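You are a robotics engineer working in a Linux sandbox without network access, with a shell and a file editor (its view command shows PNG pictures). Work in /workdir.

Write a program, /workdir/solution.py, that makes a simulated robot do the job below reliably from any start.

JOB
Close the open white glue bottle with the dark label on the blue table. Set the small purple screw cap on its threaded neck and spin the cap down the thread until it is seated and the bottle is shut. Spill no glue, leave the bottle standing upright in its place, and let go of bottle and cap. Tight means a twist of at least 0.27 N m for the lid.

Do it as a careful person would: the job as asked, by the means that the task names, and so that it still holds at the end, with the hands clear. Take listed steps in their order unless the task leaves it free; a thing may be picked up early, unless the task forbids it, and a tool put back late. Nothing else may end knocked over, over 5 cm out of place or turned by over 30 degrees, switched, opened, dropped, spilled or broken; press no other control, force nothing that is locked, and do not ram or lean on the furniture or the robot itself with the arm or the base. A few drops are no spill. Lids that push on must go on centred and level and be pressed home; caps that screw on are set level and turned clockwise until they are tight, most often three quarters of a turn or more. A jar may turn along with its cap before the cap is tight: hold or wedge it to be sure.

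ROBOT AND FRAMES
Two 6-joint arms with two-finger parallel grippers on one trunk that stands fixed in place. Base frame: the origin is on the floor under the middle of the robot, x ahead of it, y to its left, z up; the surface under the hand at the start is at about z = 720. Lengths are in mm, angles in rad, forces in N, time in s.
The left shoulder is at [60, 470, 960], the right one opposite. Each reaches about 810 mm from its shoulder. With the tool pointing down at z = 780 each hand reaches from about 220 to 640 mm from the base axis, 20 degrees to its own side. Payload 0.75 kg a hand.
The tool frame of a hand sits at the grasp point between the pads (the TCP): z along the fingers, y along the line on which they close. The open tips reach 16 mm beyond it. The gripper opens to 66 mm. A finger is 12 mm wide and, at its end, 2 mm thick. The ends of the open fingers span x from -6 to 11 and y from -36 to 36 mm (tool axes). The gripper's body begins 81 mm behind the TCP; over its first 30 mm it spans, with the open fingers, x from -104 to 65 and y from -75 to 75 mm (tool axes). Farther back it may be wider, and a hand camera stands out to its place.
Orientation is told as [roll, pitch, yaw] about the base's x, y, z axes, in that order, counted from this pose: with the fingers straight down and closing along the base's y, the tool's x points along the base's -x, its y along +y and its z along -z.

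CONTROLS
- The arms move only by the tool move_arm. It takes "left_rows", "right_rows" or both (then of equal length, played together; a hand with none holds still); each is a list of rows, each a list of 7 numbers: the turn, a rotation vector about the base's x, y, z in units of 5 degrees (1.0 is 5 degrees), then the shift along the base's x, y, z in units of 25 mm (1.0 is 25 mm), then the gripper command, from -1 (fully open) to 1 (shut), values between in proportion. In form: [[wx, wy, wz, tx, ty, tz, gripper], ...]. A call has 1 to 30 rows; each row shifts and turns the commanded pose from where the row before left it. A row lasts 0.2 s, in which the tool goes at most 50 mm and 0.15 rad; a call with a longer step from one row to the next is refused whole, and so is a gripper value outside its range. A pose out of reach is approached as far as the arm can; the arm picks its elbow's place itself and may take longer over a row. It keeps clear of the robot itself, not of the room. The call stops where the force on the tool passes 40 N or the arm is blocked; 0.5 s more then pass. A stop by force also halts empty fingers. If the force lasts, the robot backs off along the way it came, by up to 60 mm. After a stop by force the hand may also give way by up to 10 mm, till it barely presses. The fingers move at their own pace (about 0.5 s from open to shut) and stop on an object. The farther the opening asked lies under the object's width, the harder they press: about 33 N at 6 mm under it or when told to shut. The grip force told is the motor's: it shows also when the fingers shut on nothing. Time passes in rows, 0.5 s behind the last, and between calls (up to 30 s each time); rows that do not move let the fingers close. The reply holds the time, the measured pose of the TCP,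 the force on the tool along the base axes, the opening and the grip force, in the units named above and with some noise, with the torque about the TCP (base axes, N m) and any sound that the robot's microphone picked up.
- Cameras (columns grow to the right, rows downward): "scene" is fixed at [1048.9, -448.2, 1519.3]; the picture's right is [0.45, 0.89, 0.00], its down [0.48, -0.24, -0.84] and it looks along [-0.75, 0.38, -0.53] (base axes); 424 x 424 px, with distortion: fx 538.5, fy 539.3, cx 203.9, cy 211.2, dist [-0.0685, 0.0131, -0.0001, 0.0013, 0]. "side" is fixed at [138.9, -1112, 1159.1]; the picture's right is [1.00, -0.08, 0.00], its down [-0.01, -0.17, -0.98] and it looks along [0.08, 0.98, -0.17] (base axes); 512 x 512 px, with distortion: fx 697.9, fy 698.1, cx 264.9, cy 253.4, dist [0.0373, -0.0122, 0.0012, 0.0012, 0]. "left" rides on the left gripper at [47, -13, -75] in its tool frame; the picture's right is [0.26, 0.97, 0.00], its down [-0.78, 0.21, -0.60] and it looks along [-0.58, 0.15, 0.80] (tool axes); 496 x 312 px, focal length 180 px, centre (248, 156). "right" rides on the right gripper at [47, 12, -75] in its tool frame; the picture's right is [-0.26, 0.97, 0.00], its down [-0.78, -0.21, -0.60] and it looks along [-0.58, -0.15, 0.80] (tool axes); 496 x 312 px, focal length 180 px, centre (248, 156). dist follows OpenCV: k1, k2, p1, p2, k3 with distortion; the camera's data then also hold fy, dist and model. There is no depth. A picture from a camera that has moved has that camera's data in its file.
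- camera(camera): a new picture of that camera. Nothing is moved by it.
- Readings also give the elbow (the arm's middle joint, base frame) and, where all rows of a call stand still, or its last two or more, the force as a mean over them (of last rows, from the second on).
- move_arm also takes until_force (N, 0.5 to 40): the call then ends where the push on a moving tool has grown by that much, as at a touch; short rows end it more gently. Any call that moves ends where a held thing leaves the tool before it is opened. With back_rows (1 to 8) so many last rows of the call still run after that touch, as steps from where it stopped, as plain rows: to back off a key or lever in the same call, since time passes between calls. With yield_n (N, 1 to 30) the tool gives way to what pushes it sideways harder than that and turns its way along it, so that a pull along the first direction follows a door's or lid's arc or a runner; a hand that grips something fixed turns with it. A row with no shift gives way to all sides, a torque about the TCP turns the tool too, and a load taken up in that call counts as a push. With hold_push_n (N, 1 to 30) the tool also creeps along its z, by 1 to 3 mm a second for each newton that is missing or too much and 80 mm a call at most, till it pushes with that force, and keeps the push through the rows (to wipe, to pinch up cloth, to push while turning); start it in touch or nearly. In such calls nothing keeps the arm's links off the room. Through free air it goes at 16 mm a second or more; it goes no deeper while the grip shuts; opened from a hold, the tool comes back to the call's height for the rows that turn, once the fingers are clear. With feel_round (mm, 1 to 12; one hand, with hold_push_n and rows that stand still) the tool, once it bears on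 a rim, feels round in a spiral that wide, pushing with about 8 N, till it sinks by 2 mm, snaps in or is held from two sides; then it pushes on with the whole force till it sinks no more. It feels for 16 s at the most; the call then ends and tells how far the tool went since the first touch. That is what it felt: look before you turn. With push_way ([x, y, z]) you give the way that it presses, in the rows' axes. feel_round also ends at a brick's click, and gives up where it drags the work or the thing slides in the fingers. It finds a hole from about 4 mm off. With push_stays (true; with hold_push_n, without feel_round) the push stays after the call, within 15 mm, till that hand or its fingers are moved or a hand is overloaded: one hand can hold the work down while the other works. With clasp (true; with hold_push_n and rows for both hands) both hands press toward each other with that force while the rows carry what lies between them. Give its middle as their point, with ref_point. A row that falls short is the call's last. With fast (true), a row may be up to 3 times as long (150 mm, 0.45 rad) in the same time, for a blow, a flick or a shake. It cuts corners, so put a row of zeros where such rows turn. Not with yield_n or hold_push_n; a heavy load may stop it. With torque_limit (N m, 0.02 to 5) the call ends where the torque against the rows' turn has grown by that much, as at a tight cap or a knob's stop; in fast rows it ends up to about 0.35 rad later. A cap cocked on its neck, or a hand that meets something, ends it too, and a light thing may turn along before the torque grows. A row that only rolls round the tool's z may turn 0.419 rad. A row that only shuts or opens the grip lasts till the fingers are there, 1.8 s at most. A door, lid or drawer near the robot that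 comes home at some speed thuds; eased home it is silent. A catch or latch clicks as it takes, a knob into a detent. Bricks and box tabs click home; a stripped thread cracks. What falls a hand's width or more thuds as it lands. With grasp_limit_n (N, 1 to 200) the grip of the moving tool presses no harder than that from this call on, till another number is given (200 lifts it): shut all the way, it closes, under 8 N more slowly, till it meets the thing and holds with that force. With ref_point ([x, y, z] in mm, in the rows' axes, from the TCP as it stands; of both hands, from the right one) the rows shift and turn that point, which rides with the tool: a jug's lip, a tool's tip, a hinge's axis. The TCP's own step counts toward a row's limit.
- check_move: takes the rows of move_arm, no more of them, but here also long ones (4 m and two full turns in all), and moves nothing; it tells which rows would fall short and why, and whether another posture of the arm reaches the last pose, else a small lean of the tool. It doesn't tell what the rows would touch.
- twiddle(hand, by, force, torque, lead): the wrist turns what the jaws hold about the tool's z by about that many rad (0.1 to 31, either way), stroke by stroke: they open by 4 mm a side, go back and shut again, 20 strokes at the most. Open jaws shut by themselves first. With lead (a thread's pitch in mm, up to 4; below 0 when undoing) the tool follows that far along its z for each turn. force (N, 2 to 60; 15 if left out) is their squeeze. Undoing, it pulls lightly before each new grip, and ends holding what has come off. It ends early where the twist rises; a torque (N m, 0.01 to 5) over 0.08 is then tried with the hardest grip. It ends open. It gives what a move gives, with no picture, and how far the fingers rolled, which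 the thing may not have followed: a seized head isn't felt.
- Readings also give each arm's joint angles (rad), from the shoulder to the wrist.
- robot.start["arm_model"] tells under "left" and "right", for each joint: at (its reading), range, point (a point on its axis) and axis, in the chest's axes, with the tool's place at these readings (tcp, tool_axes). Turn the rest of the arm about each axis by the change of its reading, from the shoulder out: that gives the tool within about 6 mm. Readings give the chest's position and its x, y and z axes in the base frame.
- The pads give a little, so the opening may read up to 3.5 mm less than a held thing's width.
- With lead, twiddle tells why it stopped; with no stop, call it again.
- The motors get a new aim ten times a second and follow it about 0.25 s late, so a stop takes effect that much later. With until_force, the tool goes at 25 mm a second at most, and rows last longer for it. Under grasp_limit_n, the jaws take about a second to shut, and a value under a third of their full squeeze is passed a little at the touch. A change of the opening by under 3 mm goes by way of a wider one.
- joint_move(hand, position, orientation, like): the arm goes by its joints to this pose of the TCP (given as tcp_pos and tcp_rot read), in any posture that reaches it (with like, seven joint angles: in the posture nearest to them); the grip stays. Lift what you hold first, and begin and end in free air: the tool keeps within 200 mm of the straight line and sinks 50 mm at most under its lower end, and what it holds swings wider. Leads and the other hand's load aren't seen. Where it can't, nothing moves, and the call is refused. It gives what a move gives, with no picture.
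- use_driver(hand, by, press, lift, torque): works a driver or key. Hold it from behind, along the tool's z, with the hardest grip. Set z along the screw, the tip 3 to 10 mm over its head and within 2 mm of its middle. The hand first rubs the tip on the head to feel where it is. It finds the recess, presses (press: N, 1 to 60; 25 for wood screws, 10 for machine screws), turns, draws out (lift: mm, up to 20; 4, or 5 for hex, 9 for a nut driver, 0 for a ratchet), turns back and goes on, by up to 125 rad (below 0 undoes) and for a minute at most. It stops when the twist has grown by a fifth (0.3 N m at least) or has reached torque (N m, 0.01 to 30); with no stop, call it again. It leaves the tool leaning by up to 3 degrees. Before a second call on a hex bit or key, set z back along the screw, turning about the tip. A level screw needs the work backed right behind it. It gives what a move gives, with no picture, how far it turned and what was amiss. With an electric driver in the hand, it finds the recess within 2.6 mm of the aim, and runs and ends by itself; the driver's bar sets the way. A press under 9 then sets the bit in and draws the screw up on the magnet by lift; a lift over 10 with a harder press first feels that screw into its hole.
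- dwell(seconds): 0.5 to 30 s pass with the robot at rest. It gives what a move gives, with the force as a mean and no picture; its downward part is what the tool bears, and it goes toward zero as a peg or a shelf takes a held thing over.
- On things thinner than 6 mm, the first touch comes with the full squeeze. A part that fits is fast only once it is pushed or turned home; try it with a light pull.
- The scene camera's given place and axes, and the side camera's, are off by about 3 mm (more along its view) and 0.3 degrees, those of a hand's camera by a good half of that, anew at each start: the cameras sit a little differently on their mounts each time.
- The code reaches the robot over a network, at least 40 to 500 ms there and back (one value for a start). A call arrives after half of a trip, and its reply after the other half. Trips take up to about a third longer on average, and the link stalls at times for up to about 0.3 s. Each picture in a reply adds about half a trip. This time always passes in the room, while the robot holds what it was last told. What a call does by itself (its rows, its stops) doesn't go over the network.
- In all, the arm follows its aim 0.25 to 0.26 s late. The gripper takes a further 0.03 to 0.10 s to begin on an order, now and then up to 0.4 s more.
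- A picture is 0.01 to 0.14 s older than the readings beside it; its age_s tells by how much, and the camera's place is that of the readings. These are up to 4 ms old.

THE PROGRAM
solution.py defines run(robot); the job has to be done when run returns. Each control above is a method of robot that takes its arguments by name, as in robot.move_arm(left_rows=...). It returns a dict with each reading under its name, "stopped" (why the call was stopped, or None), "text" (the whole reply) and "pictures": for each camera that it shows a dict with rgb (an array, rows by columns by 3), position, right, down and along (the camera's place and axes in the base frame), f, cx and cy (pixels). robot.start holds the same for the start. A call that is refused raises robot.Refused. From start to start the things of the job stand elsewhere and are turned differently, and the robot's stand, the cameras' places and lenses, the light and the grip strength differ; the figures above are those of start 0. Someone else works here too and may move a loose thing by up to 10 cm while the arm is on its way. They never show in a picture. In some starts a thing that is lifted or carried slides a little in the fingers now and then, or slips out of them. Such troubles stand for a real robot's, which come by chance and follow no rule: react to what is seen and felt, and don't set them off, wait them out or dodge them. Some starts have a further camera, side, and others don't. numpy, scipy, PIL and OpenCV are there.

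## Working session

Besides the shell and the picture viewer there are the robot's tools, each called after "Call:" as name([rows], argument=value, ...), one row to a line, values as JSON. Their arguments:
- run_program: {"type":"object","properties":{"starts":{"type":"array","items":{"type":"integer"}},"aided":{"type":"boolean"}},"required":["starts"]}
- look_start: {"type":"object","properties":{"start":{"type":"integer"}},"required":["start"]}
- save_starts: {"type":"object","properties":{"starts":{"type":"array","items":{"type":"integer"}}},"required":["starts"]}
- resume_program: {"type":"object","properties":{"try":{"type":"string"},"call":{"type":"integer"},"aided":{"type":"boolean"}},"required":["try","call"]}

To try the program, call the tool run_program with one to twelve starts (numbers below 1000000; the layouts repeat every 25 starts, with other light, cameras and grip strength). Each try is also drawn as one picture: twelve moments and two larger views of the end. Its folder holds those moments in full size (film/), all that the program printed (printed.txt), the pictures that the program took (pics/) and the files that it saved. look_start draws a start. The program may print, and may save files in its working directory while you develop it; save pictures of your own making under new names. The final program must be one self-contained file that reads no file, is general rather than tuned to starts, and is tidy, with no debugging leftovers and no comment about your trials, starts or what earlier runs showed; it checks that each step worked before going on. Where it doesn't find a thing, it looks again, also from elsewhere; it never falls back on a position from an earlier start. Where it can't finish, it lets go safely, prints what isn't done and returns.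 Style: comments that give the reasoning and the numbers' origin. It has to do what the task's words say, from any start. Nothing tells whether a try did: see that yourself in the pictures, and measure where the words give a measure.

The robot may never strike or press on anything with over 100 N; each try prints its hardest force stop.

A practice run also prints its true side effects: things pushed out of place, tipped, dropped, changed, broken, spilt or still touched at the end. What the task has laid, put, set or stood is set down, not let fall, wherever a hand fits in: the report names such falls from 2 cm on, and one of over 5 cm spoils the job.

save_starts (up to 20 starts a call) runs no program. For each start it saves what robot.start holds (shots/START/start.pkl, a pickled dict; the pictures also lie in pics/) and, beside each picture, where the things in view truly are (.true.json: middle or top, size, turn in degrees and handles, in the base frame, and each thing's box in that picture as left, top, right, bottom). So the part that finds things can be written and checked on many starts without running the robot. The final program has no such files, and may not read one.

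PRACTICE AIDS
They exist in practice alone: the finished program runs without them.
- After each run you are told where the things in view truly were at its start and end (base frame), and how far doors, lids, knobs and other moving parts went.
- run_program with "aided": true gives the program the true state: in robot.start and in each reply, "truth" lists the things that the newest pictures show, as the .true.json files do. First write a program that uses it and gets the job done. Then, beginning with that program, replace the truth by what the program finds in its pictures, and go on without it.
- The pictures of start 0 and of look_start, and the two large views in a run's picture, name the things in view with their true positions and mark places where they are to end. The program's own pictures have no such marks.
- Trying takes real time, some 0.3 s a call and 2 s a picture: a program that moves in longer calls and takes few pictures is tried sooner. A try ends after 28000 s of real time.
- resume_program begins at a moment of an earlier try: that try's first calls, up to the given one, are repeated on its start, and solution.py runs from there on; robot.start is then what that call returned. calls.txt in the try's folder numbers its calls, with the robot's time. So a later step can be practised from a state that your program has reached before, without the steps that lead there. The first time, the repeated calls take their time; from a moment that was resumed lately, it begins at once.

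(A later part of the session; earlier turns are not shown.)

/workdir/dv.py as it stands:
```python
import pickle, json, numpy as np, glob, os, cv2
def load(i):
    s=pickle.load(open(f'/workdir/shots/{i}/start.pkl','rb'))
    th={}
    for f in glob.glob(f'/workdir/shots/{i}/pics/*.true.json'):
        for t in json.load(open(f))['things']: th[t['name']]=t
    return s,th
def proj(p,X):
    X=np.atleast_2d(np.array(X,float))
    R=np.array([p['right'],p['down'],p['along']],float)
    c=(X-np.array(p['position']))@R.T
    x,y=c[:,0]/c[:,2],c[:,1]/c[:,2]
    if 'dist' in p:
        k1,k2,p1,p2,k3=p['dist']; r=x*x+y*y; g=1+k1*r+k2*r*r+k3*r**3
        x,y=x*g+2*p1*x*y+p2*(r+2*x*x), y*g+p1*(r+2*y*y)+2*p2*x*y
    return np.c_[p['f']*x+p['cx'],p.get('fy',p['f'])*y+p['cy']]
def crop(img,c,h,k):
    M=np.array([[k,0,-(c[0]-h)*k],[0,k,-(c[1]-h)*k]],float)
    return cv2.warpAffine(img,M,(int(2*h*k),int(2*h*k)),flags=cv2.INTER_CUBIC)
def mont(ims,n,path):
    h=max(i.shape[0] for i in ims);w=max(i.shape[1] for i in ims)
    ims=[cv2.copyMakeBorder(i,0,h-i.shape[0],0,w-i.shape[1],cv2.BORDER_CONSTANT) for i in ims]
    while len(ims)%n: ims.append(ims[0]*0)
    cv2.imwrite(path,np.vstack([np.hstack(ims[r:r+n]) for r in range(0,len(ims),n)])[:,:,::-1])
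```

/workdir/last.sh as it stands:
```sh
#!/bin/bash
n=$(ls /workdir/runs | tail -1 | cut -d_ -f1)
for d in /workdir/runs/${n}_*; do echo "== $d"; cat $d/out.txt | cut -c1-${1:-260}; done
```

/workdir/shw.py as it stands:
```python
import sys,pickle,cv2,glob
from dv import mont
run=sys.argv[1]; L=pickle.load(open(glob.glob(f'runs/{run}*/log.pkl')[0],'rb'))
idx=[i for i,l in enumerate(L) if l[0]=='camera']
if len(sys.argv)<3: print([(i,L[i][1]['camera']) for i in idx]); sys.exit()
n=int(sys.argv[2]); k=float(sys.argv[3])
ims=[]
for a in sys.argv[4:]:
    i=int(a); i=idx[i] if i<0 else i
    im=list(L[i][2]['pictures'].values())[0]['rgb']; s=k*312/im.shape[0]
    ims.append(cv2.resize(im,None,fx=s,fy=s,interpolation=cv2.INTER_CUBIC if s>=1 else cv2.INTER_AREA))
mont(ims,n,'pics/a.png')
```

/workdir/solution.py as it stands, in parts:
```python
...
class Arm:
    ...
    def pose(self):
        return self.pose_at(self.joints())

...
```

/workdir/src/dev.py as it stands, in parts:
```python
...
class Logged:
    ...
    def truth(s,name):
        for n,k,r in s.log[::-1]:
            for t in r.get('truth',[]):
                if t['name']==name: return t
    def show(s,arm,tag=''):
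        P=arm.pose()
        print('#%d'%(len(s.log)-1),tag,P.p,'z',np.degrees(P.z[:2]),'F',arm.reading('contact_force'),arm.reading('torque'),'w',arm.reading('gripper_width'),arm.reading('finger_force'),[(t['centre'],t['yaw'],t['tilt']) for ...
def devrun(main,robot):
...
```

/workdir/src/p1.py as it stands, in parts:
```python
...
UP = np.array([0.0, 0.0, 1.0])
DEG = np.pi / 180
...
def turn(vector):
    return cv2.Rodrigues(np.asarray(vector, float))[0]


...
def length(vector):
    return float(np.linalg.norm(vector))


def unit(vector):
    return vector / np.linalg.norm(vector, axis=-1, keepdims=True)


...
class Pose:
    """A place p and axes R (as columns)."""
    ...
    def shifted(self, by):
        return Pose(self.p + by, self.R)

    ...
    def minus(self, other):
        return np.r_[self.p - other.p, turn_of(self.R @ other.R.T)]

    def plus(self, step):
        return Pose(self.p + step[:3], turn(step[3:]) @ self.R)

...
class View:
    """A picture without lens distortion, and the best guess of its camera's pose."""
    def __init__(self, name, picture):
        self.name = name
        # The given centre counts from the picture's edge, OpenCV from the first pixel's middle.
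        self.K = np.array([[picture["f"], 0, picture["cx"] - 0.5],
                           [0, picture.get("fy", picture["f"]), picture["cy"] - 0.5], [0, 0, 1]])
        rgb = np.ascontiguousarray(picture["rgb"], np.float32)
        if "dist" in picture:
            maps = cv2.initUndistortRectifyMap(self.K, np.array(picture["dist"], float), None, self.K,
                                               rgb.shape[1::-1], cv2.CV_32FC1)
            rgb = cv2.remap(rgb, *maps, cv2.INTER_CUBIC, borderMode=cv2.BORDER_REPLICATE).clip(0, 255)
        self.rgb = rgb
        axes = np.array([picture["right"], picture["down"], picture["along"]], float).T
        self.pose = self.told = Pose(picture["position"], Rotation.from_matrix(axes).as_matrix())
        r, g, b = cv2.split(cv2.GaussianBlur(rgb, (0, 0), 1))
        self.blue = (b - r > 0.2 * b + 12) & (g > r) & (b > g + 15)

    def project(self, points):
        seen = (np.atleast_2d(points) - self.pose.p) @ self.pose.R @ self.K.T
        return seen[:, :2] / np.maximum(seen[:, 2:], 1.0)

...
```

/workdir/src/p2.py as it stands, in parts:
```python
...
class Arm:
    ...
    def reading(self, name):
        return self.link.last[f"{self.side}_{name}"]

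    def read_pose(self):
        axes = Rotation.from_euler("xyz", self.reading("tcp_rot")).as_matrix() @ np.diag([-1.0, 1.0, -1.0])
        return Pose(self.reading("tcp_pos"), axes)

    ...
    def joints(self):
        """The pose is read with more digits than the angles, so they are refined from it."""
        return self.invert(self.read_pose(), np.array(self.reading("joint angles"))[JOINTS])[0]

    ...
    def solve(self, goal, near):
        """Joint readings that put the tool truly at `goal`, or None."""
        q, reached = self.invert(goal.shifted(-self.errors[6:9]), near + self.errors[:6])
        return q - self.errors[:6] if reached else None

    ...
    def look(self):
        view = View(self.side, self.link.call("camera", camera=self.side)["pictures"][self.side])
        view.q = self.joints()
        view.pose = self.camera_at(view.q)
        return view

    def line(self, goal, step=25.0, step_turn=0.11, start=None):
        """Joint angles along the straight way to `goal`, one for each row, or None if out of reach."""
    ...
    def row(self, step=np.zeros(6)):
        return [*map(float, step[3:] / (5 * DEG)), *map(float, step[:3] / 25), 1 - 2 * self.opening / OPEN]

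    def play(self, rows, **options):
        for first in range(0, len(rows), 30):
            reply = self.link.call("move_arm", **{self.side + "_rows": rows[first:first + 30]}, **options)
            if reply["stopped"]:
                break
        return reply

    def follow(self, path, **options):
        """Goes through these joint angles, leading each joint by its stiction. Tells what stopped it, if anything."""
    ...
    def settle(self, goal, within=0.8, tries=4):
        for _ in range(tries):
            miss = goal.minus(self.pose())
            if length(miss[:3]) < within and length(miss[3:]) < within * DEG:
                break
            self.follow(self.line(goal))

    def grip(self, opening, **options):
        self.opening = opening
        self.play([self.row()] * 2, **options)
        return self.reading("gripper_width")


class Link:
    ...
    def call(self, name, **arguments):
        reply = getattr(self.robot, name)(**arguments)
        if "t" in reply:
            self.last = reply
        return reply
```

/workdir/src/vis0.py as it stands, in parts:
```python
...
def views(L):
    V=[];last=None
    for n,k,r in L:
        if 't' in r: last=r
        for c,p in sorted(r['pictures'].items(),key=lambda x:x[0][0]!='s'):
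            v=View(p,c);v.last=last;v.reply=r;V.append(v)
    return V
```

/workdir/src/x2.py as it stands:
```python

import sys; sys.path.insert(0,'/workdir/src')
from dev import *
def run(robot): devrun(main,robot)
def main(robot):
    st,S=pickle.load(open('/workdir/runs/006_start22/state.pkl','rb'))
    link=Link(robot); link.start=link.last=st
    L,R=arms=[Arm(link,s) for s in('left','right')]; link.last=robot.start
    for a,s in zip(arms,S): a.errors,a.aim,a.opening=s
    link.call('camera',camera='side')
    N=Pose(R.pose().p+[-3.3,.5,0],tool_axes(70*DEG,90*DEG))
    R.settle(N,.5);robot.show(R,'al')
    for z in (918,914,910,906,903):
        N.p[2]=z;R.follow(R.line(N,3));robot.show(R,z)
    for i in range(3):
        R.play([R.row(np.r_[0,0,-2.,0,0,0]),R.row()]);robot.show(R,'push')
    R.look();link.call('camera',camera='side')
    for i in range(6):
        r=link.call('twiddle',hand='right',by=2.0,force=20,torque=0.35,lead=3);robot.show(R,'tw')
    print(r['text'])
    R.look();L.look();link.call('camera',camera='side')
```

```bash
cd /workdir; ./last.sh 400
```

```text
== /workdir/runs/007_start22
#5 al [293.4  -4.7 924.8] z [-0.1  0. ] F [-1.5, 0.4, -6.8] [-0.24, 0.21, 0.0] w 28.1 32.7 [([296.0, -5.0, 919.0], 179.0, 0), ([296.0, -5.0, 806.0], 108.0, 0)]
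#6 918 [294.4  -6.4 918.6] z [ 0.1 -0.1] F [2.1, 4.0, 4.1] [-0.2, -0.01, 0.02] w 28.1 33.3 [([297.0, -7.0, 913.0], 179.0, 0), ([296.0, -5.0, 806.0], 108.0, 0)]
#7 914 [292.5  -4.5 915.1] z [-0.   0.4] F [3.3, 4.9, 5.2] [-0.38, 0.05, 0.04] w 28.1 32.8 [([295.0, -5.0, 909.0], 178.0, 1), ([296.0, -5.0, 806.0], 108.0, 0)]
#8 910 [292.8  -4.3 913.9] z [0.4 0.3] F [-1.6, -2.6, 5.3] [0.24, 0.01, -0.05] w 28.1 33.1 [([296.0, -4.0, 908.0], 179.0, 1), ([296.0, -5.0, 806.0], 108.0, 0)]
#9 906 [293.2  -5.1 904.7] z [-0.   0.1] F [1.6, 6.0, 6.1] [-0.39, 0.08, -0.04] w 28.1 32.6 [([296.0, -5.0, 899.0], 179.0, 0), ([296.0, -5.0, 806.0], 108.0, 0)]
#10 903 [294.2  -5.1 902.6] z [ 0.1 -0.2] F [-8.6, -18.6, -1.9] [-0.16, 0.17, -0.02] w 28.1 32.8 [([297.0, -5.0, 897.0], 179.0, 0), ([296.0, -5.0, 806.0], 108.0, 0)]
#11 push [294.1  -4.7 902.6] z [ 0.1 -0.2] F [-7.7, -16.3, 1.2] [-0.31, 0.28, -0.01] w 28.1 33.0 [([297.0, -5.0, 897.0], 179.0, 0), ([296.0, -5.0, 806.0], 108.0, 0)]
#12 push [294.1  -4.2 902.4] z [ 0.1 -0. ] F [-2.9, -4.5, 5.1] [-0.42, 0.3, -0.07] w 28.1 32.2 [([297.0, -4.0, 896.0], 179.0, 0), ([296.0, -5.0, 807.0], 108.0, 0)]
#13 push [294.5  -4.  901.8] z [ 0.2 -0.1] F [-3.5, -5.3, 7.0] [-0.43, 0.37, -0.01] w 28.1 32.9 [([297.0, -4.0, 896.0], 179.0, 0), ([296.0, -5.0, 807.0], 108.0, 0)]
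   #16 twiddle {'fingers rolled': 2.007, 'strokes': 2}
#16 tw [295.   -3.5 896.9] z [ 0.2 -0.1] F [-4.6, -9.2, 2.3] [-0.25, 0.04, 0.05] w 44.1 0.0 [([296.0, -5.0, 885.0], 57.0, 0), ([296.0, -5.0, 807.0], 108.0, 0)]
   #17 STOPPED twiddle the arm has no room for the strokes
   #17 twiddle {'fingers rolled': 0.75, 'strokes': 4}
#17 tw [293.9  -3.1 896.4] z [ 0.2 -0.2] F [-1.5, -2.5, -0.6] [0.03, -0.17, 0.1] w 28.1 18.9 [([296.0, -6.0, 884.0], 18.0, 1), ([295.0, -6.0, 807.0], 108.0, 1)]
   #18 STOPPED twiddle the force on the tool changed by as much as was asked; the commanded pose is now the measured one
   #18 twiddle {'fingers rolled': 1.78, 'strokes': 3}
#18 tw [292.   -3.6 905.1] z [-1.1 -0.7] F [-1.6, -5.1, -1.9] [0.25, -0.18, 0.0] w 66.0 0.0 [([296.0, -6.0, 883.0], -83.0, 1), ([295.0, -6.0, 807.0], 108.0, 1)]
   #19 STOPPED twiddle the force on the tool changed by as much as was asked; the commanded pose is now the measured one
   #19 twiddle {'fingers rolled': 1.745, 'strokes': 2}
#19 tw [293.3  -5.6 929.8] z [-2.1 -1.8] F [-9.0, -17.6, -6.1] [0.32, -0.26, 0.07] w 65.7 0.0 [([296.0, -6.0, 882.0], 178.0, 1), ([295.0, -6.0, 807.0], 108.0, 1)]
   #20 STOPPED twiddle the jaws are shut, and hold nothing
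   #20 twiddle {'fingers rolled': 0.0, 'strokes': 0}
#20 tw [293.6  -5.5 931.5] z [-2.2 -1.8] F [-8.1, -15.7, -5.1] [0.26, -0.23, 0.01] w 0.0 9.2 [([296.0, -6.0, 882.0], 178.0, 1), ([295.0, -6.0, 807.0], 108.0, 1)]
   #21 STOPPED twiddle the jaws are shut, and hold nothing
   #21 twiddle {'fingers rolled': 0.0, 'strokes': 0}
#21 tw [293.9  -5.3 931.9] z [-2.2 -1.7] F [-5.7, -13.3, -4.1] [0.22, -0.21, 0.0] w 0.0 9.3 [([296.0, -6.0, 882.0], 178.0, 1), ([295.0, -6.0, 807.0], 108.0, 1)]
t: 257.2
left_tcp_pos: [290.0, -14.1, 815.4]
left_tcp_rot: [-0.304, -1.385, -0.866]
left_contact_force: [0.0, -0.3, 0.7]
left_mean force: [-0.34, -0.03, 0.42]
left_torque: [0.09, 0.0, 0.0]
left_gripper_width: 39.1
left_finger_force: 32.3
left_joint angles: [1.1, 0.759, 0.0, 2.079, 3.06, 1.091, -3.061]
left_elbow: [173.0, 246.9, 1137.0]
right_tcp_pos: [296.6, -1.5, 931.5]
right_tcp_rot: [0.037, -0.028, -1.939]
right_contact_force: [-5.7, -13.3, -4.1]
right_mean force: [-6.88, -13.36, -4.31]
right_torque: [0.22, -0.21, 0.0]
right_gripper_width: 0.0
right_finger_force: 9.3
right_joint angles: [1.117, 0.66, 0.0, 1.009, -0.038, 1.497, 3.058]
right_elbow: [161.1, -262.0, 1159.9]
chest position: [0.2, 0.0, 959.9]
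chest axes: [[1.0, 0.0, 0.0], [0.0, 1.0, 0.0], [0.0, 0.0, 1.0]]
fingers rolled: 0.0
strokes: 0
stopped: the jaws are shut, and hold nothing
```

```bash
cd /workdir; python3 - <<'E'
s=open('src/x2.py').read()
i=s.index("    for z in (918")
s=s[:i]+'''    for z in (914,904,898,895,892,890,888):
        N.p[2]=z;R.follow(R.line(N,3));robot.show(R,z)
    R.look();link.call('camera',camera='side');L.look()
    def roll(a,n,dz=0,**k):
        R.play([R.row(np.r_[0,0,-dz/n,R.read_pose().z*a/n])]*n+[R.row()],**k);robot.show(R,'q6 %.3f'%R.joints()[5])
    R.grip(44);robot.show(R,'open')
    R.play([R.row(np.r_[0,0,4.,0,0,0]),R.row()]);robot.show(R,'up')
    roll(-2.6,10)
    R.grip(0);robot.show(R,'shut')
    for i in range(5): roll(1,5,.6,torque_limit=.2)
    R.grip(44);robot.show(R,'open')
    roll(-4,12)
    R.grip(0);robot.show(R,'shut')
    for i in range(14):
        roll(.3,3,torque_limit=.2)
        if abs(R.reading('torque')[2])>.15:break
    R.look();L.look();link.call('camera',camera='side')
    for i in range(14): roll(.04,2)
    for i in range(3): roll(.15,2)
    R.grip(44);robot.show(R,'open')
'''
open('src/x2.py','w').write(s)
E
cat src/p1.py src/p2.py src/x2.py > solution.py
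```

```text
(no output)
```

Call:
resume_program(try="006_start22", call=76, aided=true)

```text
start 22: the program ran to its end; ended at 155 s after 49 calls; force stops 0; side effects: glue is still touched; picture: runs/008_start22/film.png
truly, at the start (base frame, mm): glue bottle middle [338.0, -10.0, 806.0], turned 89.0 degrees; cleaner spray trigger middle [520.0, -289.0, 900.0], turned to -0.0 degrees (shut 0.0, open 20.0); lid middle [410.0, -20.0, 735.0], turned -180.0 degrees; cleaner spray middle [520.0, -320.0, 832.0], turned -90.0 degrees
truly, at the end (base frame, mm): glue bottle middle [292.0, -8.0, 808.0], turned 109.0 degrees; lid middle [292.0, -3.0, 883.0], turned -90.0 degrees
truly, parts that move: cleaner spray trigger turns from 0 (shut) to 20 (open) degrees: -0 at the start, -0 to -0 on the way, -0 at the end
```

```bash
cd /workdir; ./last.sh 400 | sed 's/\.0,/,/g; s/\.0\]/]/g; s/, /,/g'
```

```text
== /workdir/runs/008_start22
#5 al [294.   -4.4 923.7] z [0.2 0.2] F [6.3,15.6,-0.8] [0.05,0.11,-0.06] w 28.1 32.7 [([297,-5,918],179,0),([296,-5,806],108,0)]
#6 914 [293.4  -5.  915.5] z [-0.   0.2] F [1.3,2.3,4.7] [-0.31,0.03,-0.02] w 28.1 32.7 [([296,-5,910],179,0),([296,-5,806],108,0)]
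#7 904 [293.8  -5.9 904.1] z [ 0.2 -0.3] F [-1.1,-1,4.7] [-0.27,0.25,-0.13] w 28.1 33.2 [([297,-6,898],179,0),([296,-5,807],108,0)]
#8 898 [292.7  -4.7 899.6] z [-0.1  0. ] F [2.4,4.8,7.4] [-0.42,0.06,-0.01] w 28.1 32.9 [([296,-5,894],179,0),([296,-5,806],108,0)]
#9 895 [293.8  -4.6 895. ] z [0.2 0.1] F [1.6,3.5,6.2] [-0.37,0.22,-0.03] w 28.1 32.4 [([297,-5,889],179,0),([296,-5,806],108,0)]
#10 892 [293.1  -5.2 891.6] z [-0.1  0.2] F [1.6,3.3,6.1] [-0.39,0.07,0.06] w 28.1 32.6 [([296,-5,886],179,0),([296,-5,806],108,0)]
#11 890 [293.5  -5.3 890.4] z [ 0.  -0.1] F [-12.4,-26.8,-1.1] [0.29,0.05,0.04] w 28.1 32.8 [([296,-5,885],179,0),([296,-5,807],108,0)]
#12 888 [293.7  -5.1 890.4] z [0.1 0.1] F [3.2,8.2,14.1] [-0.37,0.33,-0.08] w 27.9 32.8 [([296,-5,884],179,0),([296,-5,807],108,0)]
#16 open [293.7  -5.1 887.3] z [0.2 0.1] F [-0.2,-1.4,4.2] [-0.09,0.01,0] w 43.9 0.1 [([296,-5,884],177,0),([296,-5,807],108,0)]
#17 up [293.2  -5.9 887.2] z [-0.  -0.2] F [-5.3,-10.5,0.1] [0.34,-0.18,0.03] w 43.9 0.0 [([296,-5,884],177,0),([296,-5,807],108,0)]
#18 q6 -2.701 [292.   -6.9 886.9] z [-1.  -1.5] F [-11.3,-22.4,-2.9] [0.31,-0.15,-0.06] w 43.9 0.0 [([296,-6,884],177,0),([296,-6,807],108,0)]
#19 shut [291.5  -6.4 887.1] z [-1.3 -1.4] F [-11.4,-21.5,-0.2] [0.22,-0.31,0.04] w 28.3 32.6 [([296,-6,885],177,0),([295,-6,807],108,0)]
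#20 q6 -1.708 [290.   -3.9 886.4] z [-1.1 -1.7] F [-11.4,-20.8,-0.3] [1.13,-0.15,0.07] w 28.3 32.8 [([295,-6,884],120,1),([295,-6,807],108,0)]
#21 q6 -0.700 [289.3  -3.1 885.6] z [-0.9 -2.5] F [-9.4,-18.5,-0.2] [0.51,-0.02,0.12] w 28.3 32.6 [([293,-7,883],62,0),([292,-7,807],107,0)]
#22 q6 0.296 [290.8  -4.2 885.4] z [-1.1 -3.1] F [-10.6,-22.5,-0.8] [0.9,0.24,0.14] w 28.3 33.4 [([291,-8,883],5,0),([291,-8,807],107,0)]
#23 q6 1.299 [292.3  -6.1 885. ] z [-1.  -4.1] F [-2.2,-6.6,1.2] [0.5,0.11,0.06] w 28.6 33.5 [([292,-7,882],-53,1),([292,-8,807],108,0)]
   #24 STOPPED move_arm stopped in row 5 (right hand): the torque grew by the amount asked; the commanded pose is now the measured one
   #24 move_arm {'stopped in row 5 (right hand)': 'the torque grew by the amount asked; the commanded pose is now the measured one'}
#24 q6 1.852 [294.4  -7.6 884.6] z [-0.8 -4.5] F [5.5,10.1,2.9] [-0.18,-0.03,-0.61] w 28.3 32.6 [([294,-7,882],-90,1),([293,-8,807],109,1)]
#25 open [293.   -7.7 884.9] z [-0.9 -4.8] F [-5.4,-11.4,-3] [0.31,-0.15,-0.03] w 44.2 0.0 [([294,-7,882],-90,1),([293,-8,807],109,1)]
#26 q6 -2.180 [293.5  -5.9 887.5] z [-0.6 -7.2] F [6.7,12.4,4.6] [-0.06,0.15,-0.08] w 44.2 0.1 [([294,-7,882],-90,1),([293,-8,807],109,1)]
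#27 shut [292.6  -5.4 887.4] z [-0.7 -7.1] F [5.9,13.3,4.9] [-0.35,0.05,-0.04] w 29.1 33.0 [([293,-8,882],-90,1),([292,-8,807],109,1)]
   #28 STOPPED move_arm stopped in row 3 (right hand): the torque grew by the amount asked; the commanded pose is now the measured one
   #28 move_arm {'stopped in row 3 (right hand)': 'the torque grew by the amount asked; the commanded pose is now the measured one'}
#28 q6 -2.133 [292.3  -4.9 887.4] z [-0.6 -7. ] F [1,2.1,0.2] [-0.05,0,-0.51] w 28.9 33.7 [([292,-8,882],-90,1),([292,-8,807],109,0)]
#32 q6 -2.136 [292.7  -5.  887.5] z [-0.6 -6.9] F [6.8,15.7,5.4] [-0.33,0.09,0.02] w 28.9 32.8 [([292,-8,882],-90,1),([292,-8,807],109,1)]
#33 q6 -2.126 [292.3  -5.  887.5] z [-0.6 -7. ] F [3,3.3,2.1] [0.52,0.14,0.57] w 28.9 32.8 [([292,-8,882],-91,1),([292,-8,807],109,1)]
#34 q6 -2.096 [291.4  -5.  887.8] z [-0.7 -7. ] F [-6.9,-19.4,-4.6] [0.64,0.02,0.77] w 28.8 32.4 [([291,-8,882],-91,1),([291,-9,807],108,1)]
#35 q6 -2.057 [291.6  -5.  887.9] z [-0.7 -7.1] F [4.1,8.1,2.8] [0.06,0.68,0.68] w 28.9 33.1 [([291,-8,882],-91,1),([291,-9,807],108,1)]
#36 q6 -1.993 [292.3  -5.2 888. ] z [-0.5 -7.1] F [-4.4,-12.4,-3.3] [0.73,0.08,0.47] w 28.3 33.3 [([290,-7,882],-91,1),([291,-9,807],108,1)]
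#37 q6 -1.960 [292.4  -5.2 888.2] z [-0.5 -7.1] F [-6.4,-15.8,-4.8] [0.68,0.02,0.48] w 28.2 33.3 [([290,-7,882],-91,2),([291,-9,807],108,1)]
#38 q6 -1.918 [292.4  -5.3 888.5] z [-0.4 -7.1] F [-7.4,-18.6,-4.7] [0.66,-0.05,0.58] w 28.1 32.9 [([289,-7,882],-91,2),([290,-9,807],108,2)]
#39 q6 -1.888 [292.3  -5.3 888.7] z [-0.5 -7.1] F [-3.8,-12.4,-1.5] [0.71,0.12,0.62] w 27.9 33.5 [([289,-7,882],-91,2),([290,-9,807],108,2)]
#40 q6 -1.850 [292.3  -5.4 888.9] z [-0.5 -7.2] F [-4.3,-12.4,-2.2] [0.54,0.17,0.6] w 27.8 32.8 [([289,-7,882],-91,3),([290,-10,807],108,2)]
#41 q6 -1.784 [294.   -5.7 889.1] z [ 0.1 -7.3] F [-2.5,-7.4,-1.9] [0.6,0.02,0.32] w 27.1 32.6 [([289,-6,882],-91,3),([290,-9,807],108,3)]
#42 q6 -1.768 [294.1  -5.8 889.2] z [ 0.1 -7.4] F [-4,-13.9,-3.3] [0.62,-0.21,0.65] w 27.1 33.1 [([289,-6,882],-91,3),([290,-9,807],108,3)]
#43 q6 -1.719 [294.3  -6.4 889.4] z [ 0.1 -7.5] F [-1.3,-7.9,-0.6] [0.65,-0.07,0.56] w 26.6 32.6 [([289,-6,882],-91,3),([290,-10,808],108,3)]
#44 q6 -1.670 [295.2  -6.5 889.3] z [ 0.2 -7.5] F [3.1,0.1,2.9] [0.46,0.16,0.46] w 26.1 33.5 [([289,-6,882],-91,3),([290,-9,808],109,3)]
#45 q6 -1.638 [295.5  -6.7 889.4] z [ 0.2 -7.5] F [0.5,-5.2,1.8] [0.57,0.11,0.56] w 25.8 33.0 [([289,-5,882],-91,3),([290,-9,808],109,3)]
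#46 q6 -1.480 [298.4  -8.5 889.8] z [ 0.7 -7.8] F [4.2,2.2,7.4] [0.58,0.19,0.29] w 24.3 32.3 [([290,-4,883],-91,4),([291,-9,808],109,3)]
#47 q6 -1.323 [300.6 -10.5 890.7] z [ 1.  -8.1] F [11.8,13.2,10.6] [0.02,0.38,0.29] w 22.1 33.1 [([292,-3,883],-90,4),([292,-8,808],109,4)]
#48 q6 -1.172 [302.3 -12.1 891.2] z [ 1.1 -8.3] F [9.8,9,9.9] [0.14,0.29,0.3] w 19.9 32.8 [([294,-2,883],-90,4),([293,-7,808],109,4)]
#49 open [293.7  -5.9 890.8] z [ 0.9 -7.6] F [1.1,2.4,1.9] [-0.3,0.04,0.01] w 43.9 0.3 [([292,-3,883],-90,4),([292,-8,808],109,4)]
```

```bash
cd /workdir
cat > an6.py <<'E'
import sys,pickle,glob; sys.path.insert(0,'src')
from p1 import *
import dv
rows=[];ims=[]
for i in range(35):
    s,th=dv.load(i)
    for c in('scene','side'):
        v=View(c,s['pictures'][c]);u=v.project(th['lid']['centre'])[0];k=v.K[0,0]/length(v.pose.p-th['lid']['centre'])
        ims.append(dv.crop(v.rgb.astype(np.uint8),u,35*k,1.5/k)[:104,:104])
for f in sorted(glob.glob('runs/00[468]*/log.pkl')):
    L=pickle.load(open(f,'rb'));n=0
    for _,k,r in L:
        for c,p in r['pictures'].items():
            t=[t for t in r['truth'] if t['name']=='lid']
            if c[0]=='s' or not t: continue
            v=View(c,p);u=v.project(t[0]['centre'])[0];k=v.K[0,0]/length(v.pose.p-t[0]['centre']);n+=1
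            if n%3==0: ims.append(dv.crop(v.rgb.astype(np.uint8),u,70*k,.75/k)[:104,:104])
dv.mont(ims,14,'pics/a.png')
E
python3 an6.py; python3 shw.py 008; python3 - <<'E'
import pickle,sys
sys.path.insert(0,'/workdir');import dv
L=pickle.load(open('/workdir/runs/008_start22/log.pkl','rb'));M=pickle.load(open('/workdir/runs/006_start22/log.pkl','rb'))
g=lambda L,i:list(L[i][2]['pictures'].values())[0]['rgb']
dv.mont([dv.crop(g(M,61),(250,135),50,3.6),dv.crop(g(M,67),(252,95),60,3),dv.crop(g(L,13),(252,115),70,2.57),dv.crop(g(L,31),(285,350),40,4.5)],4,'/workdir/pics/b.png')
E
```

```text
[(1, 'side'), (13, 'right'), (14, 'side'), (15, 'left'), (29, 'right'), (30, 'left'), (31, 'side')]
```

View /workdir/pics/a.png

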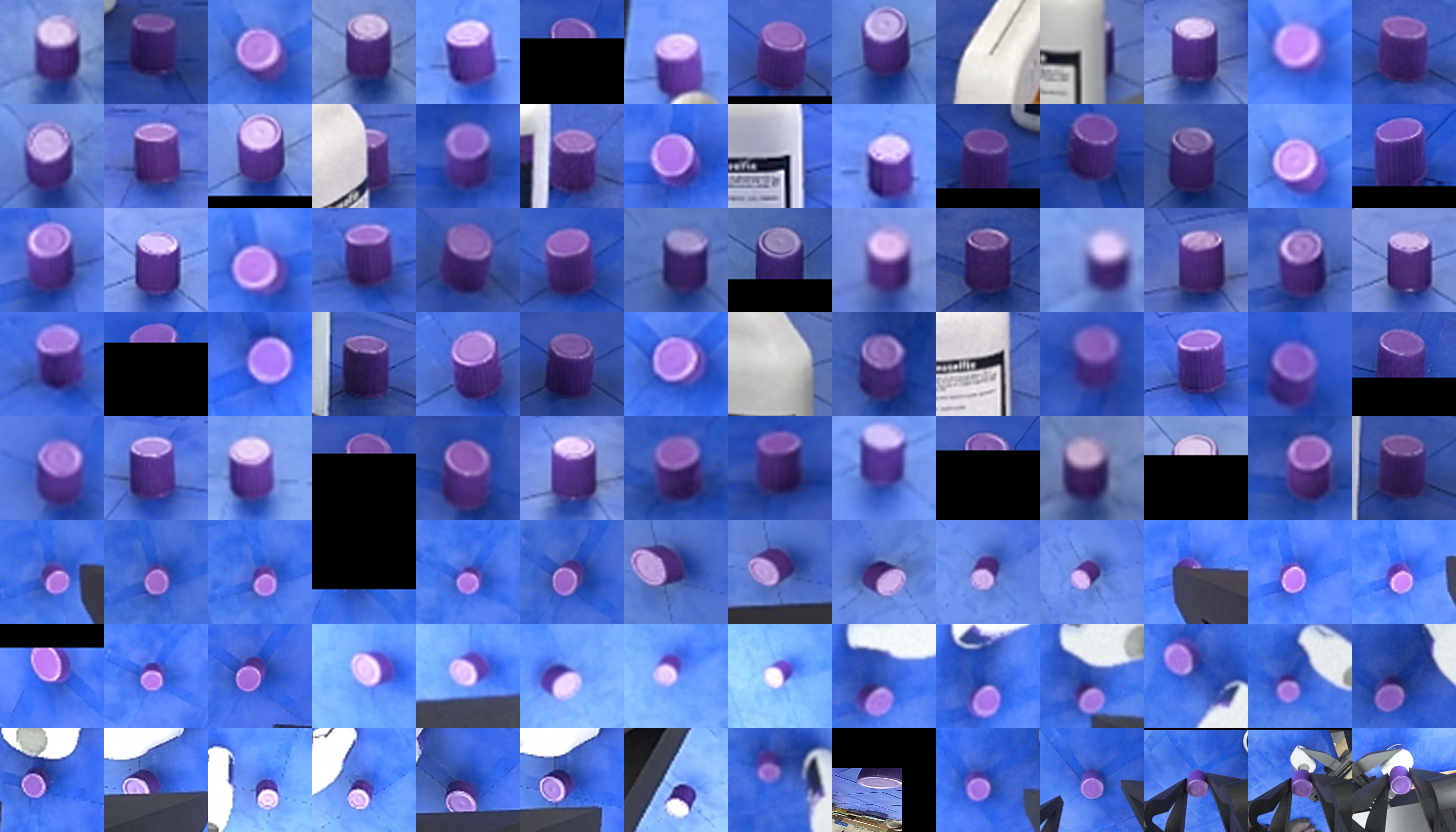

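View /workdir/pics/b.png

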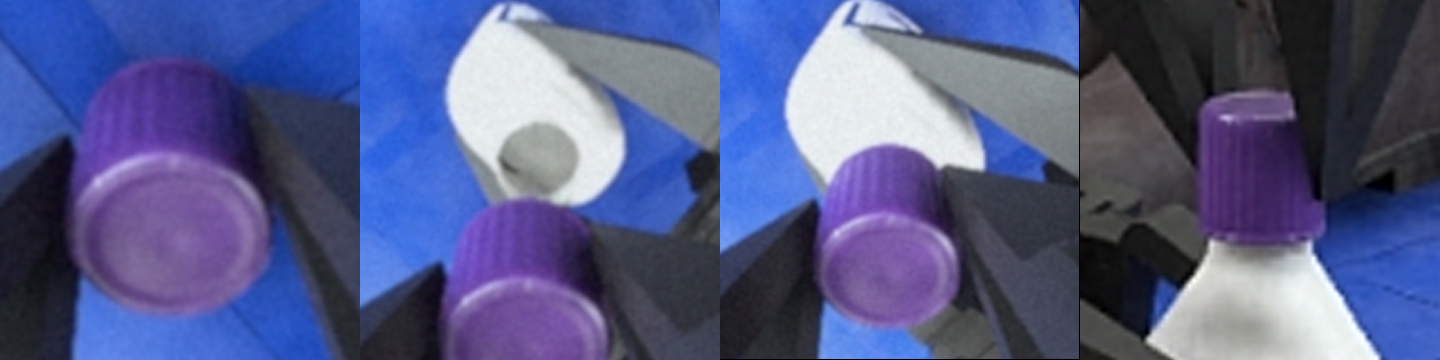

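```bash
cd /workdir; cat > src/p3a.py <<'E'


# ---------------------------------------------------------------- seeing the bottle and the cap

def ring(z, a, b=None, squareness=2.0, count=48):
    """Points round a level superellipse with half axes a and b."""
    angle = np.linspace(0, 2 * np.pi, count, endpoint=False)
    c, s = np.cos(angle), np.sin(angle)
    radius = (np.abs(c) ** squareness + np.abs(s) ** squareness) ** (-1 / squareness)
    return np.c_[a * radius * c, (b or a) * radius * s, np.full(count, z)]


def sample(image, pixels):
    pixels = np.asarray(pixels, np.float32)
    return cv2.remap(image, pixels[..., 0], pixels[..., 1], cv2.INTER_LINEAR, borderMode=cv2.BORDER_REPLICATE)


def is_blue(rgb):
    r, g, b = np.moveaxis(rgb, -1, 0)
    return (b - r > 0.2 * b + 12) & (g > r) & (b > g + 15)


def is_pale(rgb):
    return (rgb.min(-1) > 70) & (np.ptp(rgb, axis=-1) < 0.3 * rgb.max(-1))


def is_purple(rgb):
    r, g, b = np.moveaxis(rgb, -1, 0)
    return (r - g > 6 + 0.04 * r) & (b - g > 18) & (b > r - 5)


def bottle_edge(inner, outer, rise):
    """How much each spot looks like the bottle's border. `rise` is the colour's change outward."""
    return (0.5 * rise[..., 2] - rise[..., 0]) * (is_pale(inner) & is_blue(outer))


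def mouth_edge(inner, outer, rise):
    """From above, the mouth is a grey disc on the white shoulder."""
    return rise.mean(-1) * (is_pale(outer) & ~is_blue(inner) & ~is_purple(inner)
                            & (inner.mean(-1) > 0.3 * outer.mean(-1)))


def cap_edge(inner, outer, rise):
    """The cap has more red than green, the table less, and the bottle neither. Glare can whiten the cap's top."""
    glare = (inner.min(-1) > 130) & (inner[..., 0] > inner[..., 1] - 5)
    return (rise[..., 1] - rise[..., 0]) * ((is_purple(inner) | glare) & is_blue(outer)
                                            | is_purple(inner) & is_pale(outer) & ~is_purple(outer))


def outline(view, pose, corners):
    """Evenly spread points of a convex part that lie on its outline in a view, and the outward normals there."""
    placed = pose @ corners
    if ((placed - view.pose.p) @ view.pose.z).min() < 15:
        return np.zeros((0, 3)), np.zeros((0, 2))
    pixels = view.project(placed)
    order = cv2.convexHull(pixels.astype(np.float32), returnPoints=False)[:, 0]
    order = np.r_[order, order[0]]
    run = np.r_[0, np.cumsum(np.linalg.norm(np.diff(pixels[order], axis=0), axis=1))]
    marks = np.linspace(0, run[-1], int(np.clip(run[-1] / 2.5, 16, 120)), endpoint=False)
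    points = np.transpose([np.interp(marks, run, column) for column in corners[order].T])
    spots = view.project(pose @ points)
    along = np.roll(spots, -1, 0) - np.roll(spots, 1, 0)
    inside = ((spots > 3) & (spots < np.array(view.rgb.shape[1::-1]) - 4)).all(1)
    return points[inside], unit(along[:, ::-1] * [1, -1] + 1e-9)[inside]


def find_edges(view, pose, parts, reach_mm):
    """Searches across each part's outline. Gives the model points with an edge near them, their
    normals, the edges' pixels, and how many points were tried."""
    found, tried = [], 0
    reach = np.ceil(max(2.0, reach_mm * view.K[0, 0] / length(pose @ parts[0][0].mean(0) - view.pose.p)))
    steps = np.arange(-reach - 2.5, reach + 2.6, 0.5)
    for corners, edge_of in parts:
        points, normals = outline(view, pose, corners)
        if not len(points):
            continue
        spots = view.project(pose @ points)
        colours = sample(view.smooth, spots[:, None] + steps[:, None] * normals[:, None])
        strength = edge_of(colours[:, :-10], colours[:, 10:], colours[:, 6:-4] - colours[:, 4:-6]).clip(0)
        offsets = steps[5:-5]
        peak = np.argmax(strength * (1 - 0.4 * (offsets / reach) ** 2), 1)
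        top = strength[np.arange(len(peak)), peak]
        near = (strength - 0.6 * top[:, None]).clip(0) * (np.abs(offsets - offsets[peak, None]) < 1.6)
        offset = (near @ offsets) / (near.sum(1) + 1e-9)
        good = (top > 5) & (np.abs(offsets[peak]) < reach)
        found.append(np.c_[points, normals, spots + offset[:, None] * normals][good])
        tried += len(points)
    found = np.vstack(found + [np.zeros((0, 7))])
    return found[:, :3], found[:, 3:5], found[:, 5:], tried


def fit_shape(views, parts, guess, spread, reaches=(12, 8, 5, 3, 2)):
    """Moves a shape till its outlines lie on the edges in all views. `spread` tells how far the guess may be
    off (three shifts, three turns). Gives the pose, and for each view the share of the outline that agrees."""
    pose = guess
    for reach in reaches:
        edges = [find_edges(view, pose, parts, reach) for view in views]
        for _ in range(4):
            normal = np.diag(1 / np.square(spread))
            slope, shares = normal @ pose.minus(guess), []
            for view, (points, normals, pixels, tried) in zip(views, edges):
                placed, camera = pose @ points, view.K @ view.pose.R.T
                spots, depth = view.project(placed), (placed - view.pose.p) @ view.pose.z
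                miss = ((spots - pixels) * normals).sum(1)
                pull = (normals @ camera[:2] - (normals * spots).sum(1)[:, None] * camera[2]) / depth[:, None]
                rates = np.c_[pull, np.cross(placed - pose.p, pull)]
                scatter = np.maximum(0.8, 0.3 * reach * view.K[0, 0] / depth)
                # Neighbouring points err alike, so some four of them count as one.
                weighted = rates.T / (scatter ** 2 + miss ** 2) / 4
                normal += weighted @ rates
                slope += weighted @ miss
                shares.append(np.sum(np.abs(miss) < 1 + view.K[0, 0] / depth) / max(tried, 16))
            pose = pose.plus(-np.linalg.solve(normal, slope))
    return pose, np.array(shares)
E
python3 - <<'E'
s=open('/workdir/src/p1.py').read()
s=s.replace("""        r, g, b = cv2.split(cv2.GaussianBlur(rgb, (0, 0), 1))
        self.blue = (b - r > 0.2 * b + 12) & (g > r) & (b > g + 15)
""","""        self.smooth = cv2.GaussianBlur(rgb, (0, 0), 0.8)
        self.blue = is_blue(self.smooth)
""")
open('/workdir/src/p1.py','w').write(s)
E
cat > an7.py <<'E'
import sys,pickle,glob
exec(open('src/p1.py').read()+open('src/p3a.py').read())
import dv
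np.set_printoptions(precision=2,suppress=True,linewidth=200)
def shape(x):
    a,b,n,z1,z2,a2,b2,z3,r3,rn,zt,f0,f1=x
    body=np.vstack([ring(0,a-f0,b-f0,n),ring(f1,a,b,n),ring(z1,a,b,n),ring(z2,a2,b2,n),ring(z3,r3)])
    return body,np.vstack([ring(z3,r3),ring(zt,rn)])
x=np.array([33,21,2.8,112,124,31,20.5,153,13,13,171,3,5.])
D=[]
for i in range(35):
    s,th=dv.load(i);b=th['glue bottle']
    for c in('scene','side'): D.append([View(c,s['pictures'][c]),Pose(b['centre'][:2]+[720],turn(b['yaw']*DEG*UP))])
for run in glob.glob('runs/004*'):
    L=pickle.load(open(run+'/log.pkl','rb'));P=iter(pickle.load(open(run+'/poses.pkl','rb')))
    b=[t for t in L[0][2]['truth'] if t['name']=='glue bottle'][0]
    for n,k,r in L:
        for c,p in sorted(r['pictures'].items(),key=lambda x:x[0][0]!='s'):
            v=View(c,p);v.pose=Pose(*next(P))
            if c[0]!='s':D.append([v,Pose(b['centre'][:2]+[720],turn(b['yaw']*DEG*UP))])
x0=x.copy()
for it in range(5):
    S=shape(x);E=[]
    for v,g in D:
        P,sh=fit_shape([v],[(s,bottle_edge) for s in S],g,[4,4,4,.003,.003,.005])
        if sh[0]<.25: continue
        for k in (0,1):
            pts,n,px,_=find_edges(v,P,[(S[k],bottle_edge)],2.5)
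            if len(pts):E.append((v,P,k,n,px))
    def res(x):
        S=shape(x)
        return np.concatenate([(n@v.project(P@S[k]).T).max(1)-(n*px).sum(1) for v,P,k,n,px in E]+[(x-x0)*.2])
    r=least_squares(res,x,loss='soft_l1',f_scale=.4,diff_step=1e-3,max_nfev=8);x=r.x;print(x,len(r.fun),np.median(abs(r.fun)))
E
python3 an7.py
```

```text
[ 33.14  21.17   2.62 102.64 122.36  29.9   19.94 152.85  12.34  12.   170.79   3.31   5.34] 8936 0.2725389215778691
[ 33.19  21.29   2.56 103.32 120.22  29.43  19.55 152.68  11.99  10.99 170.37   3.62   5.44] 9197 0.25105850066853463
[ 33.21  21.31   2.54 104.83 115.17  30.31  20.04 152.48  11.73   9.48 171.     3.83   5.29] 9419 0.24284114228131748
[ 33.27  21.32   2.52 105.35 114.57  30.29  19.8  152.37  11.53   8.55 170.86   4.01   5.17] 9621 0.23951958207015878
[ 33.27  21.32   2.52 105.35 114.57  30.29  19.8  152.37  11.53   8.55 170.86   4.01   5.17] 9680 0.23357167293175962
```

```bash
cd /workdir; python3 - <<'E'
s=open('an7.py').read()
exec(s[:s.index('for it in range(5)')])
x=np.array([33,21,2.55,110,122,31,20.3,153,12.5,12.3,171,3,5.])
S=shape(x);ims=[]
for i in (53,43,51,45,27,67,2,44,73,76,80,86,110,120,150):
    v,g=D[i];P,sh=fit_shape([v],[(s,bottle_edge) for s in S],g,[4,4,1,.003,.003,.005])
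    u=v.project(P@[0,0,90])[0];k=v.K[0,0]/length(v.pose.p-P@[0,0,90]);h=100*k;z=1.9/k
    im=dv.crop(v.rgb.astype(np.uint8),u,h,z)
    for s_ in S:
        pts,n=outline(v,P,s_)
        for w in (v.project(P@pts)-u+h)*z: cv2.circle(im,tuple((w*16).astype(int)),16,(255,0,0),-1,cv2.LINE_AA,4)
        pts,n,px,_=find_edges(v,P,[(s_,bottle_edge)],3)
        for w in (px-u+h)*z: cv2.circle(im,tuple((w*16).astype(int)),16,(0,255,0),-1,cv2.LINE_AA,4)
    ims.append(im[:,40:340]);print(i,sh,P.p-g.p)
dv.mont(ims,5,'pics/a.png')
E
```

```text
53 [0.52] [-1.99 -0.54  0.48]
43 [0.34] [-5.98 -1.36  0.77]
51 [0.68] [-1.05  1.44 -0.99]
45 [0.4] [-2.14 -2.54 -0.23]
27 [0.27] [-2.45 -3.42  0.41]
67 [0.53] [-0.29 -0.48 -0.22]
2 [0.68] [ 0.32  1.26 -0.  ]
44 [0.69] [-1.46  5.8   0.07]
73 [0.36] [-2.1   0.05 -0.09]
76 [0.54] [-1.47  0.42 -0.16]
80 [0.7] [-2.25 -0.77 -0.15]
86 [0.67] [-1.57 -0.37 -0.07]
110 [0.25] [-1.5   0.34  0.01]
120 [0.65] [-2.79 -1.24 -0.28]
150 [0.] [-0.79  0.29 -0.03]
```

View /workdir/pics/a.png

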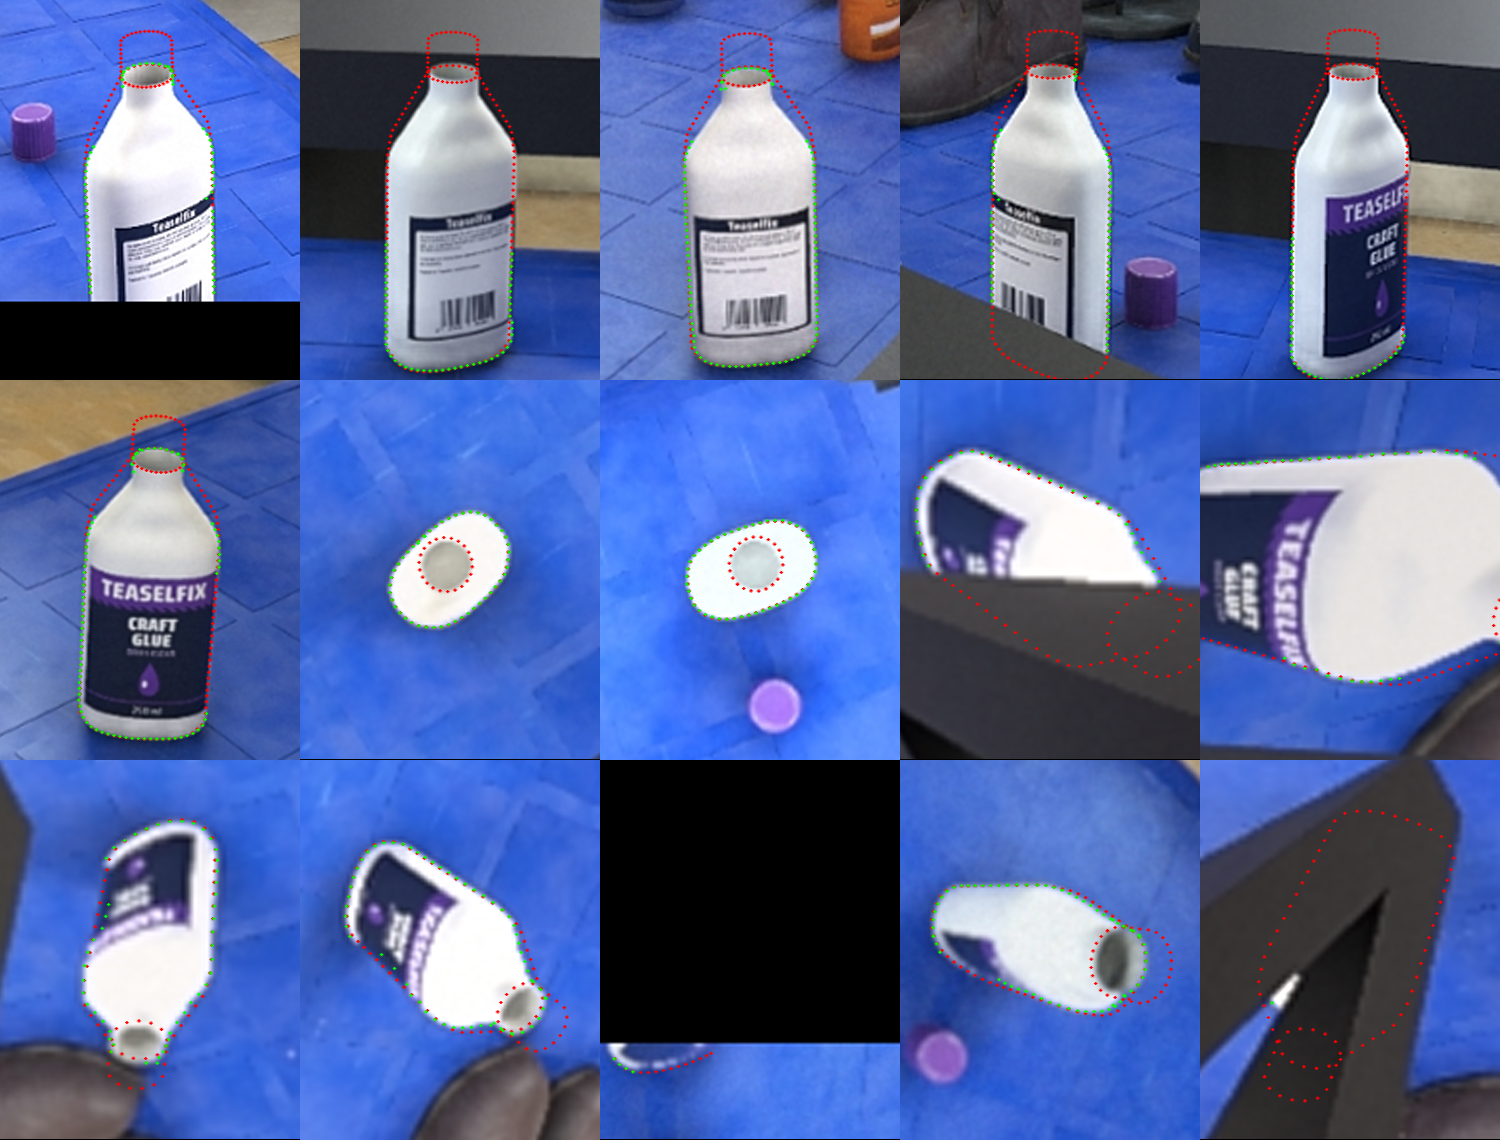

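```bash
cd /workdir; sed -i 's/^x=np.array.*/x=np.array([33,21,2.55,103,112,31,20.3,139,12.5,12.3,153,3,5.])/' an7.py; python3 an7.py | tail -2
python3 - <<'E'
s=open('src/x2.py').read()
i=s.index("    for z in (914")
s=s[:i]+'''    N0=N
    for d in ([9,0],[2,4],[-4,2],[1.3,2.7],[-2.7,1.3]):
        print('--- offset',d)
        N=N0.shifted(d+[0]);N.p[2]=930;R.follow(R.line(Pose(np.r_[R.pose().p[:2],930],N.R),8));N.p[2]=920;R.settle(N,.5)
        for z in (908,899,894,891,888):
            N.p[2]=z;R.follow(R.line(N,3));robot.show(R,z)
            if R.pose().p[2]>z+3:break
        link.call('camera',camera='side')
'''
open('src/x3.py','w').write(s)
s=open('src/dev.py').read()
s=s.replace("[(t['centre'],t['yaw'],t['tilt']) for t in (s.truth('lid'),s.truth('glue bottle')) if t]","*['<%d %d %d y%d t%d>'%(*t['centre'],t['yaw'],t['tilt']) for t in (s.truth('lid'),s.truth('glue bottle')) if t]").replace("arm.reading('contact_force'),arm.reading('torque')","'%.0f %.0f %.0f'%tuple(arm.reading('contact_force')),'Tz',arm.reading('torque')[2]")
open('src/dev.py','w').write(s)
E
cat src/p1.py src/p2.py src/p3a.py src/x3.py > solution.py
```

```text
[ 33.25  21.41   2.51 103.88 112.62  31.34  20.22 138.12  13.82  12.03 152.45   3.58   4.24] 9921 0.18692157944039423
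[ 33.25  21.41   2.51 103.88 112.62  31.34  20.22 138.12  13.82  12.03 152.45   3.58   4.24] 9937 0.18637923218233254
```

Call:
resume_program(try="006_start22", call=76, aided=true)

```text
start 22: the program ran to its end; ended at 135 s after 38 calls; force stops 0; side effects: glue is still touched; glue/cap is still touched; picture: runs/009_start22/film.png
truly, at the start (base frame, mm): glue bottle middle [338.0, -10.0, 806.0], turned 89.0 degrees; cleaner spray trigger middle [520.0, -289.0, 900.0], turned to -0.0 degrees (shut 0.0, open 20.0); lid middle [410.0, -20.0, 735.0], turned -180.0 degrees; cleaner spray middle [520.0, -320.0, 832.0], turned -90.0 degrees
truly, at the end (base frame, mm): glue bottle middle [295.0, -6.0, 807.0], turned 108.0 degrees; lid middle [293.0, -3.0, 908.0], turned 178.0 degrees
truly, parts that move: cleaner spray trigger turns from 0 (shut) to 20 (open) degrees: -0 at the start, -0 to -0 on the way, -0 at the end
```

```bash
cd /workdir; ./last.sh 400
```

```text
== /workdir/runs/009_start22
#5 al [293.2  -4.8 923.1] z [-0.1 -0. ] F 12 26 2 Tz -0.04 w 28.1 33.1 <296 -5 917 y179 t0> <296 -5 806 y108 t0>
--- offset [9, 0]
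#11 908 [301.8  -4.1 913.7] z [0.1 0.4] F 8 16 19 Tz -0.04 w 28.1 32.5 <304 -5 908 y178 t0> <296 -5 806 y108 t0>
--- offset [2, 4]
#18 908 [296.1  -1.2 913.8] z [0.1 0.4] F 9 18 17 Tz -0.04 w 27.9 32.9 <299 -1 908 y178 t0> <296 -6 806 y108 t0>
--- offset [-4, 2]
#25 908 [291.2  -3.7 913.6] z [0.4 0.2] F 7 15 17 Tz -0.02 w 28.1 33.2 <294 -4 908 y178 t0> <296 -5 807 y108 t0>
--- offset [1.3, 2.7]
#30 908 [294.4  -1.  913.7] z [0.3 0.5] F 8 16 18 Tz -0.01 w 27.9 32.7 <297 -1 908 y178 t1> <295 -6 806 y108 t0>
--- offset [-2.7, 1.3]
#37 908 [290.1  -3.  913.6] z [0.4 0.7] F 7 18 16 Tz -0.06 w 27.9 32.9 <293 -3 908 y178 t1> <295 -6 807 y108 t0>
```

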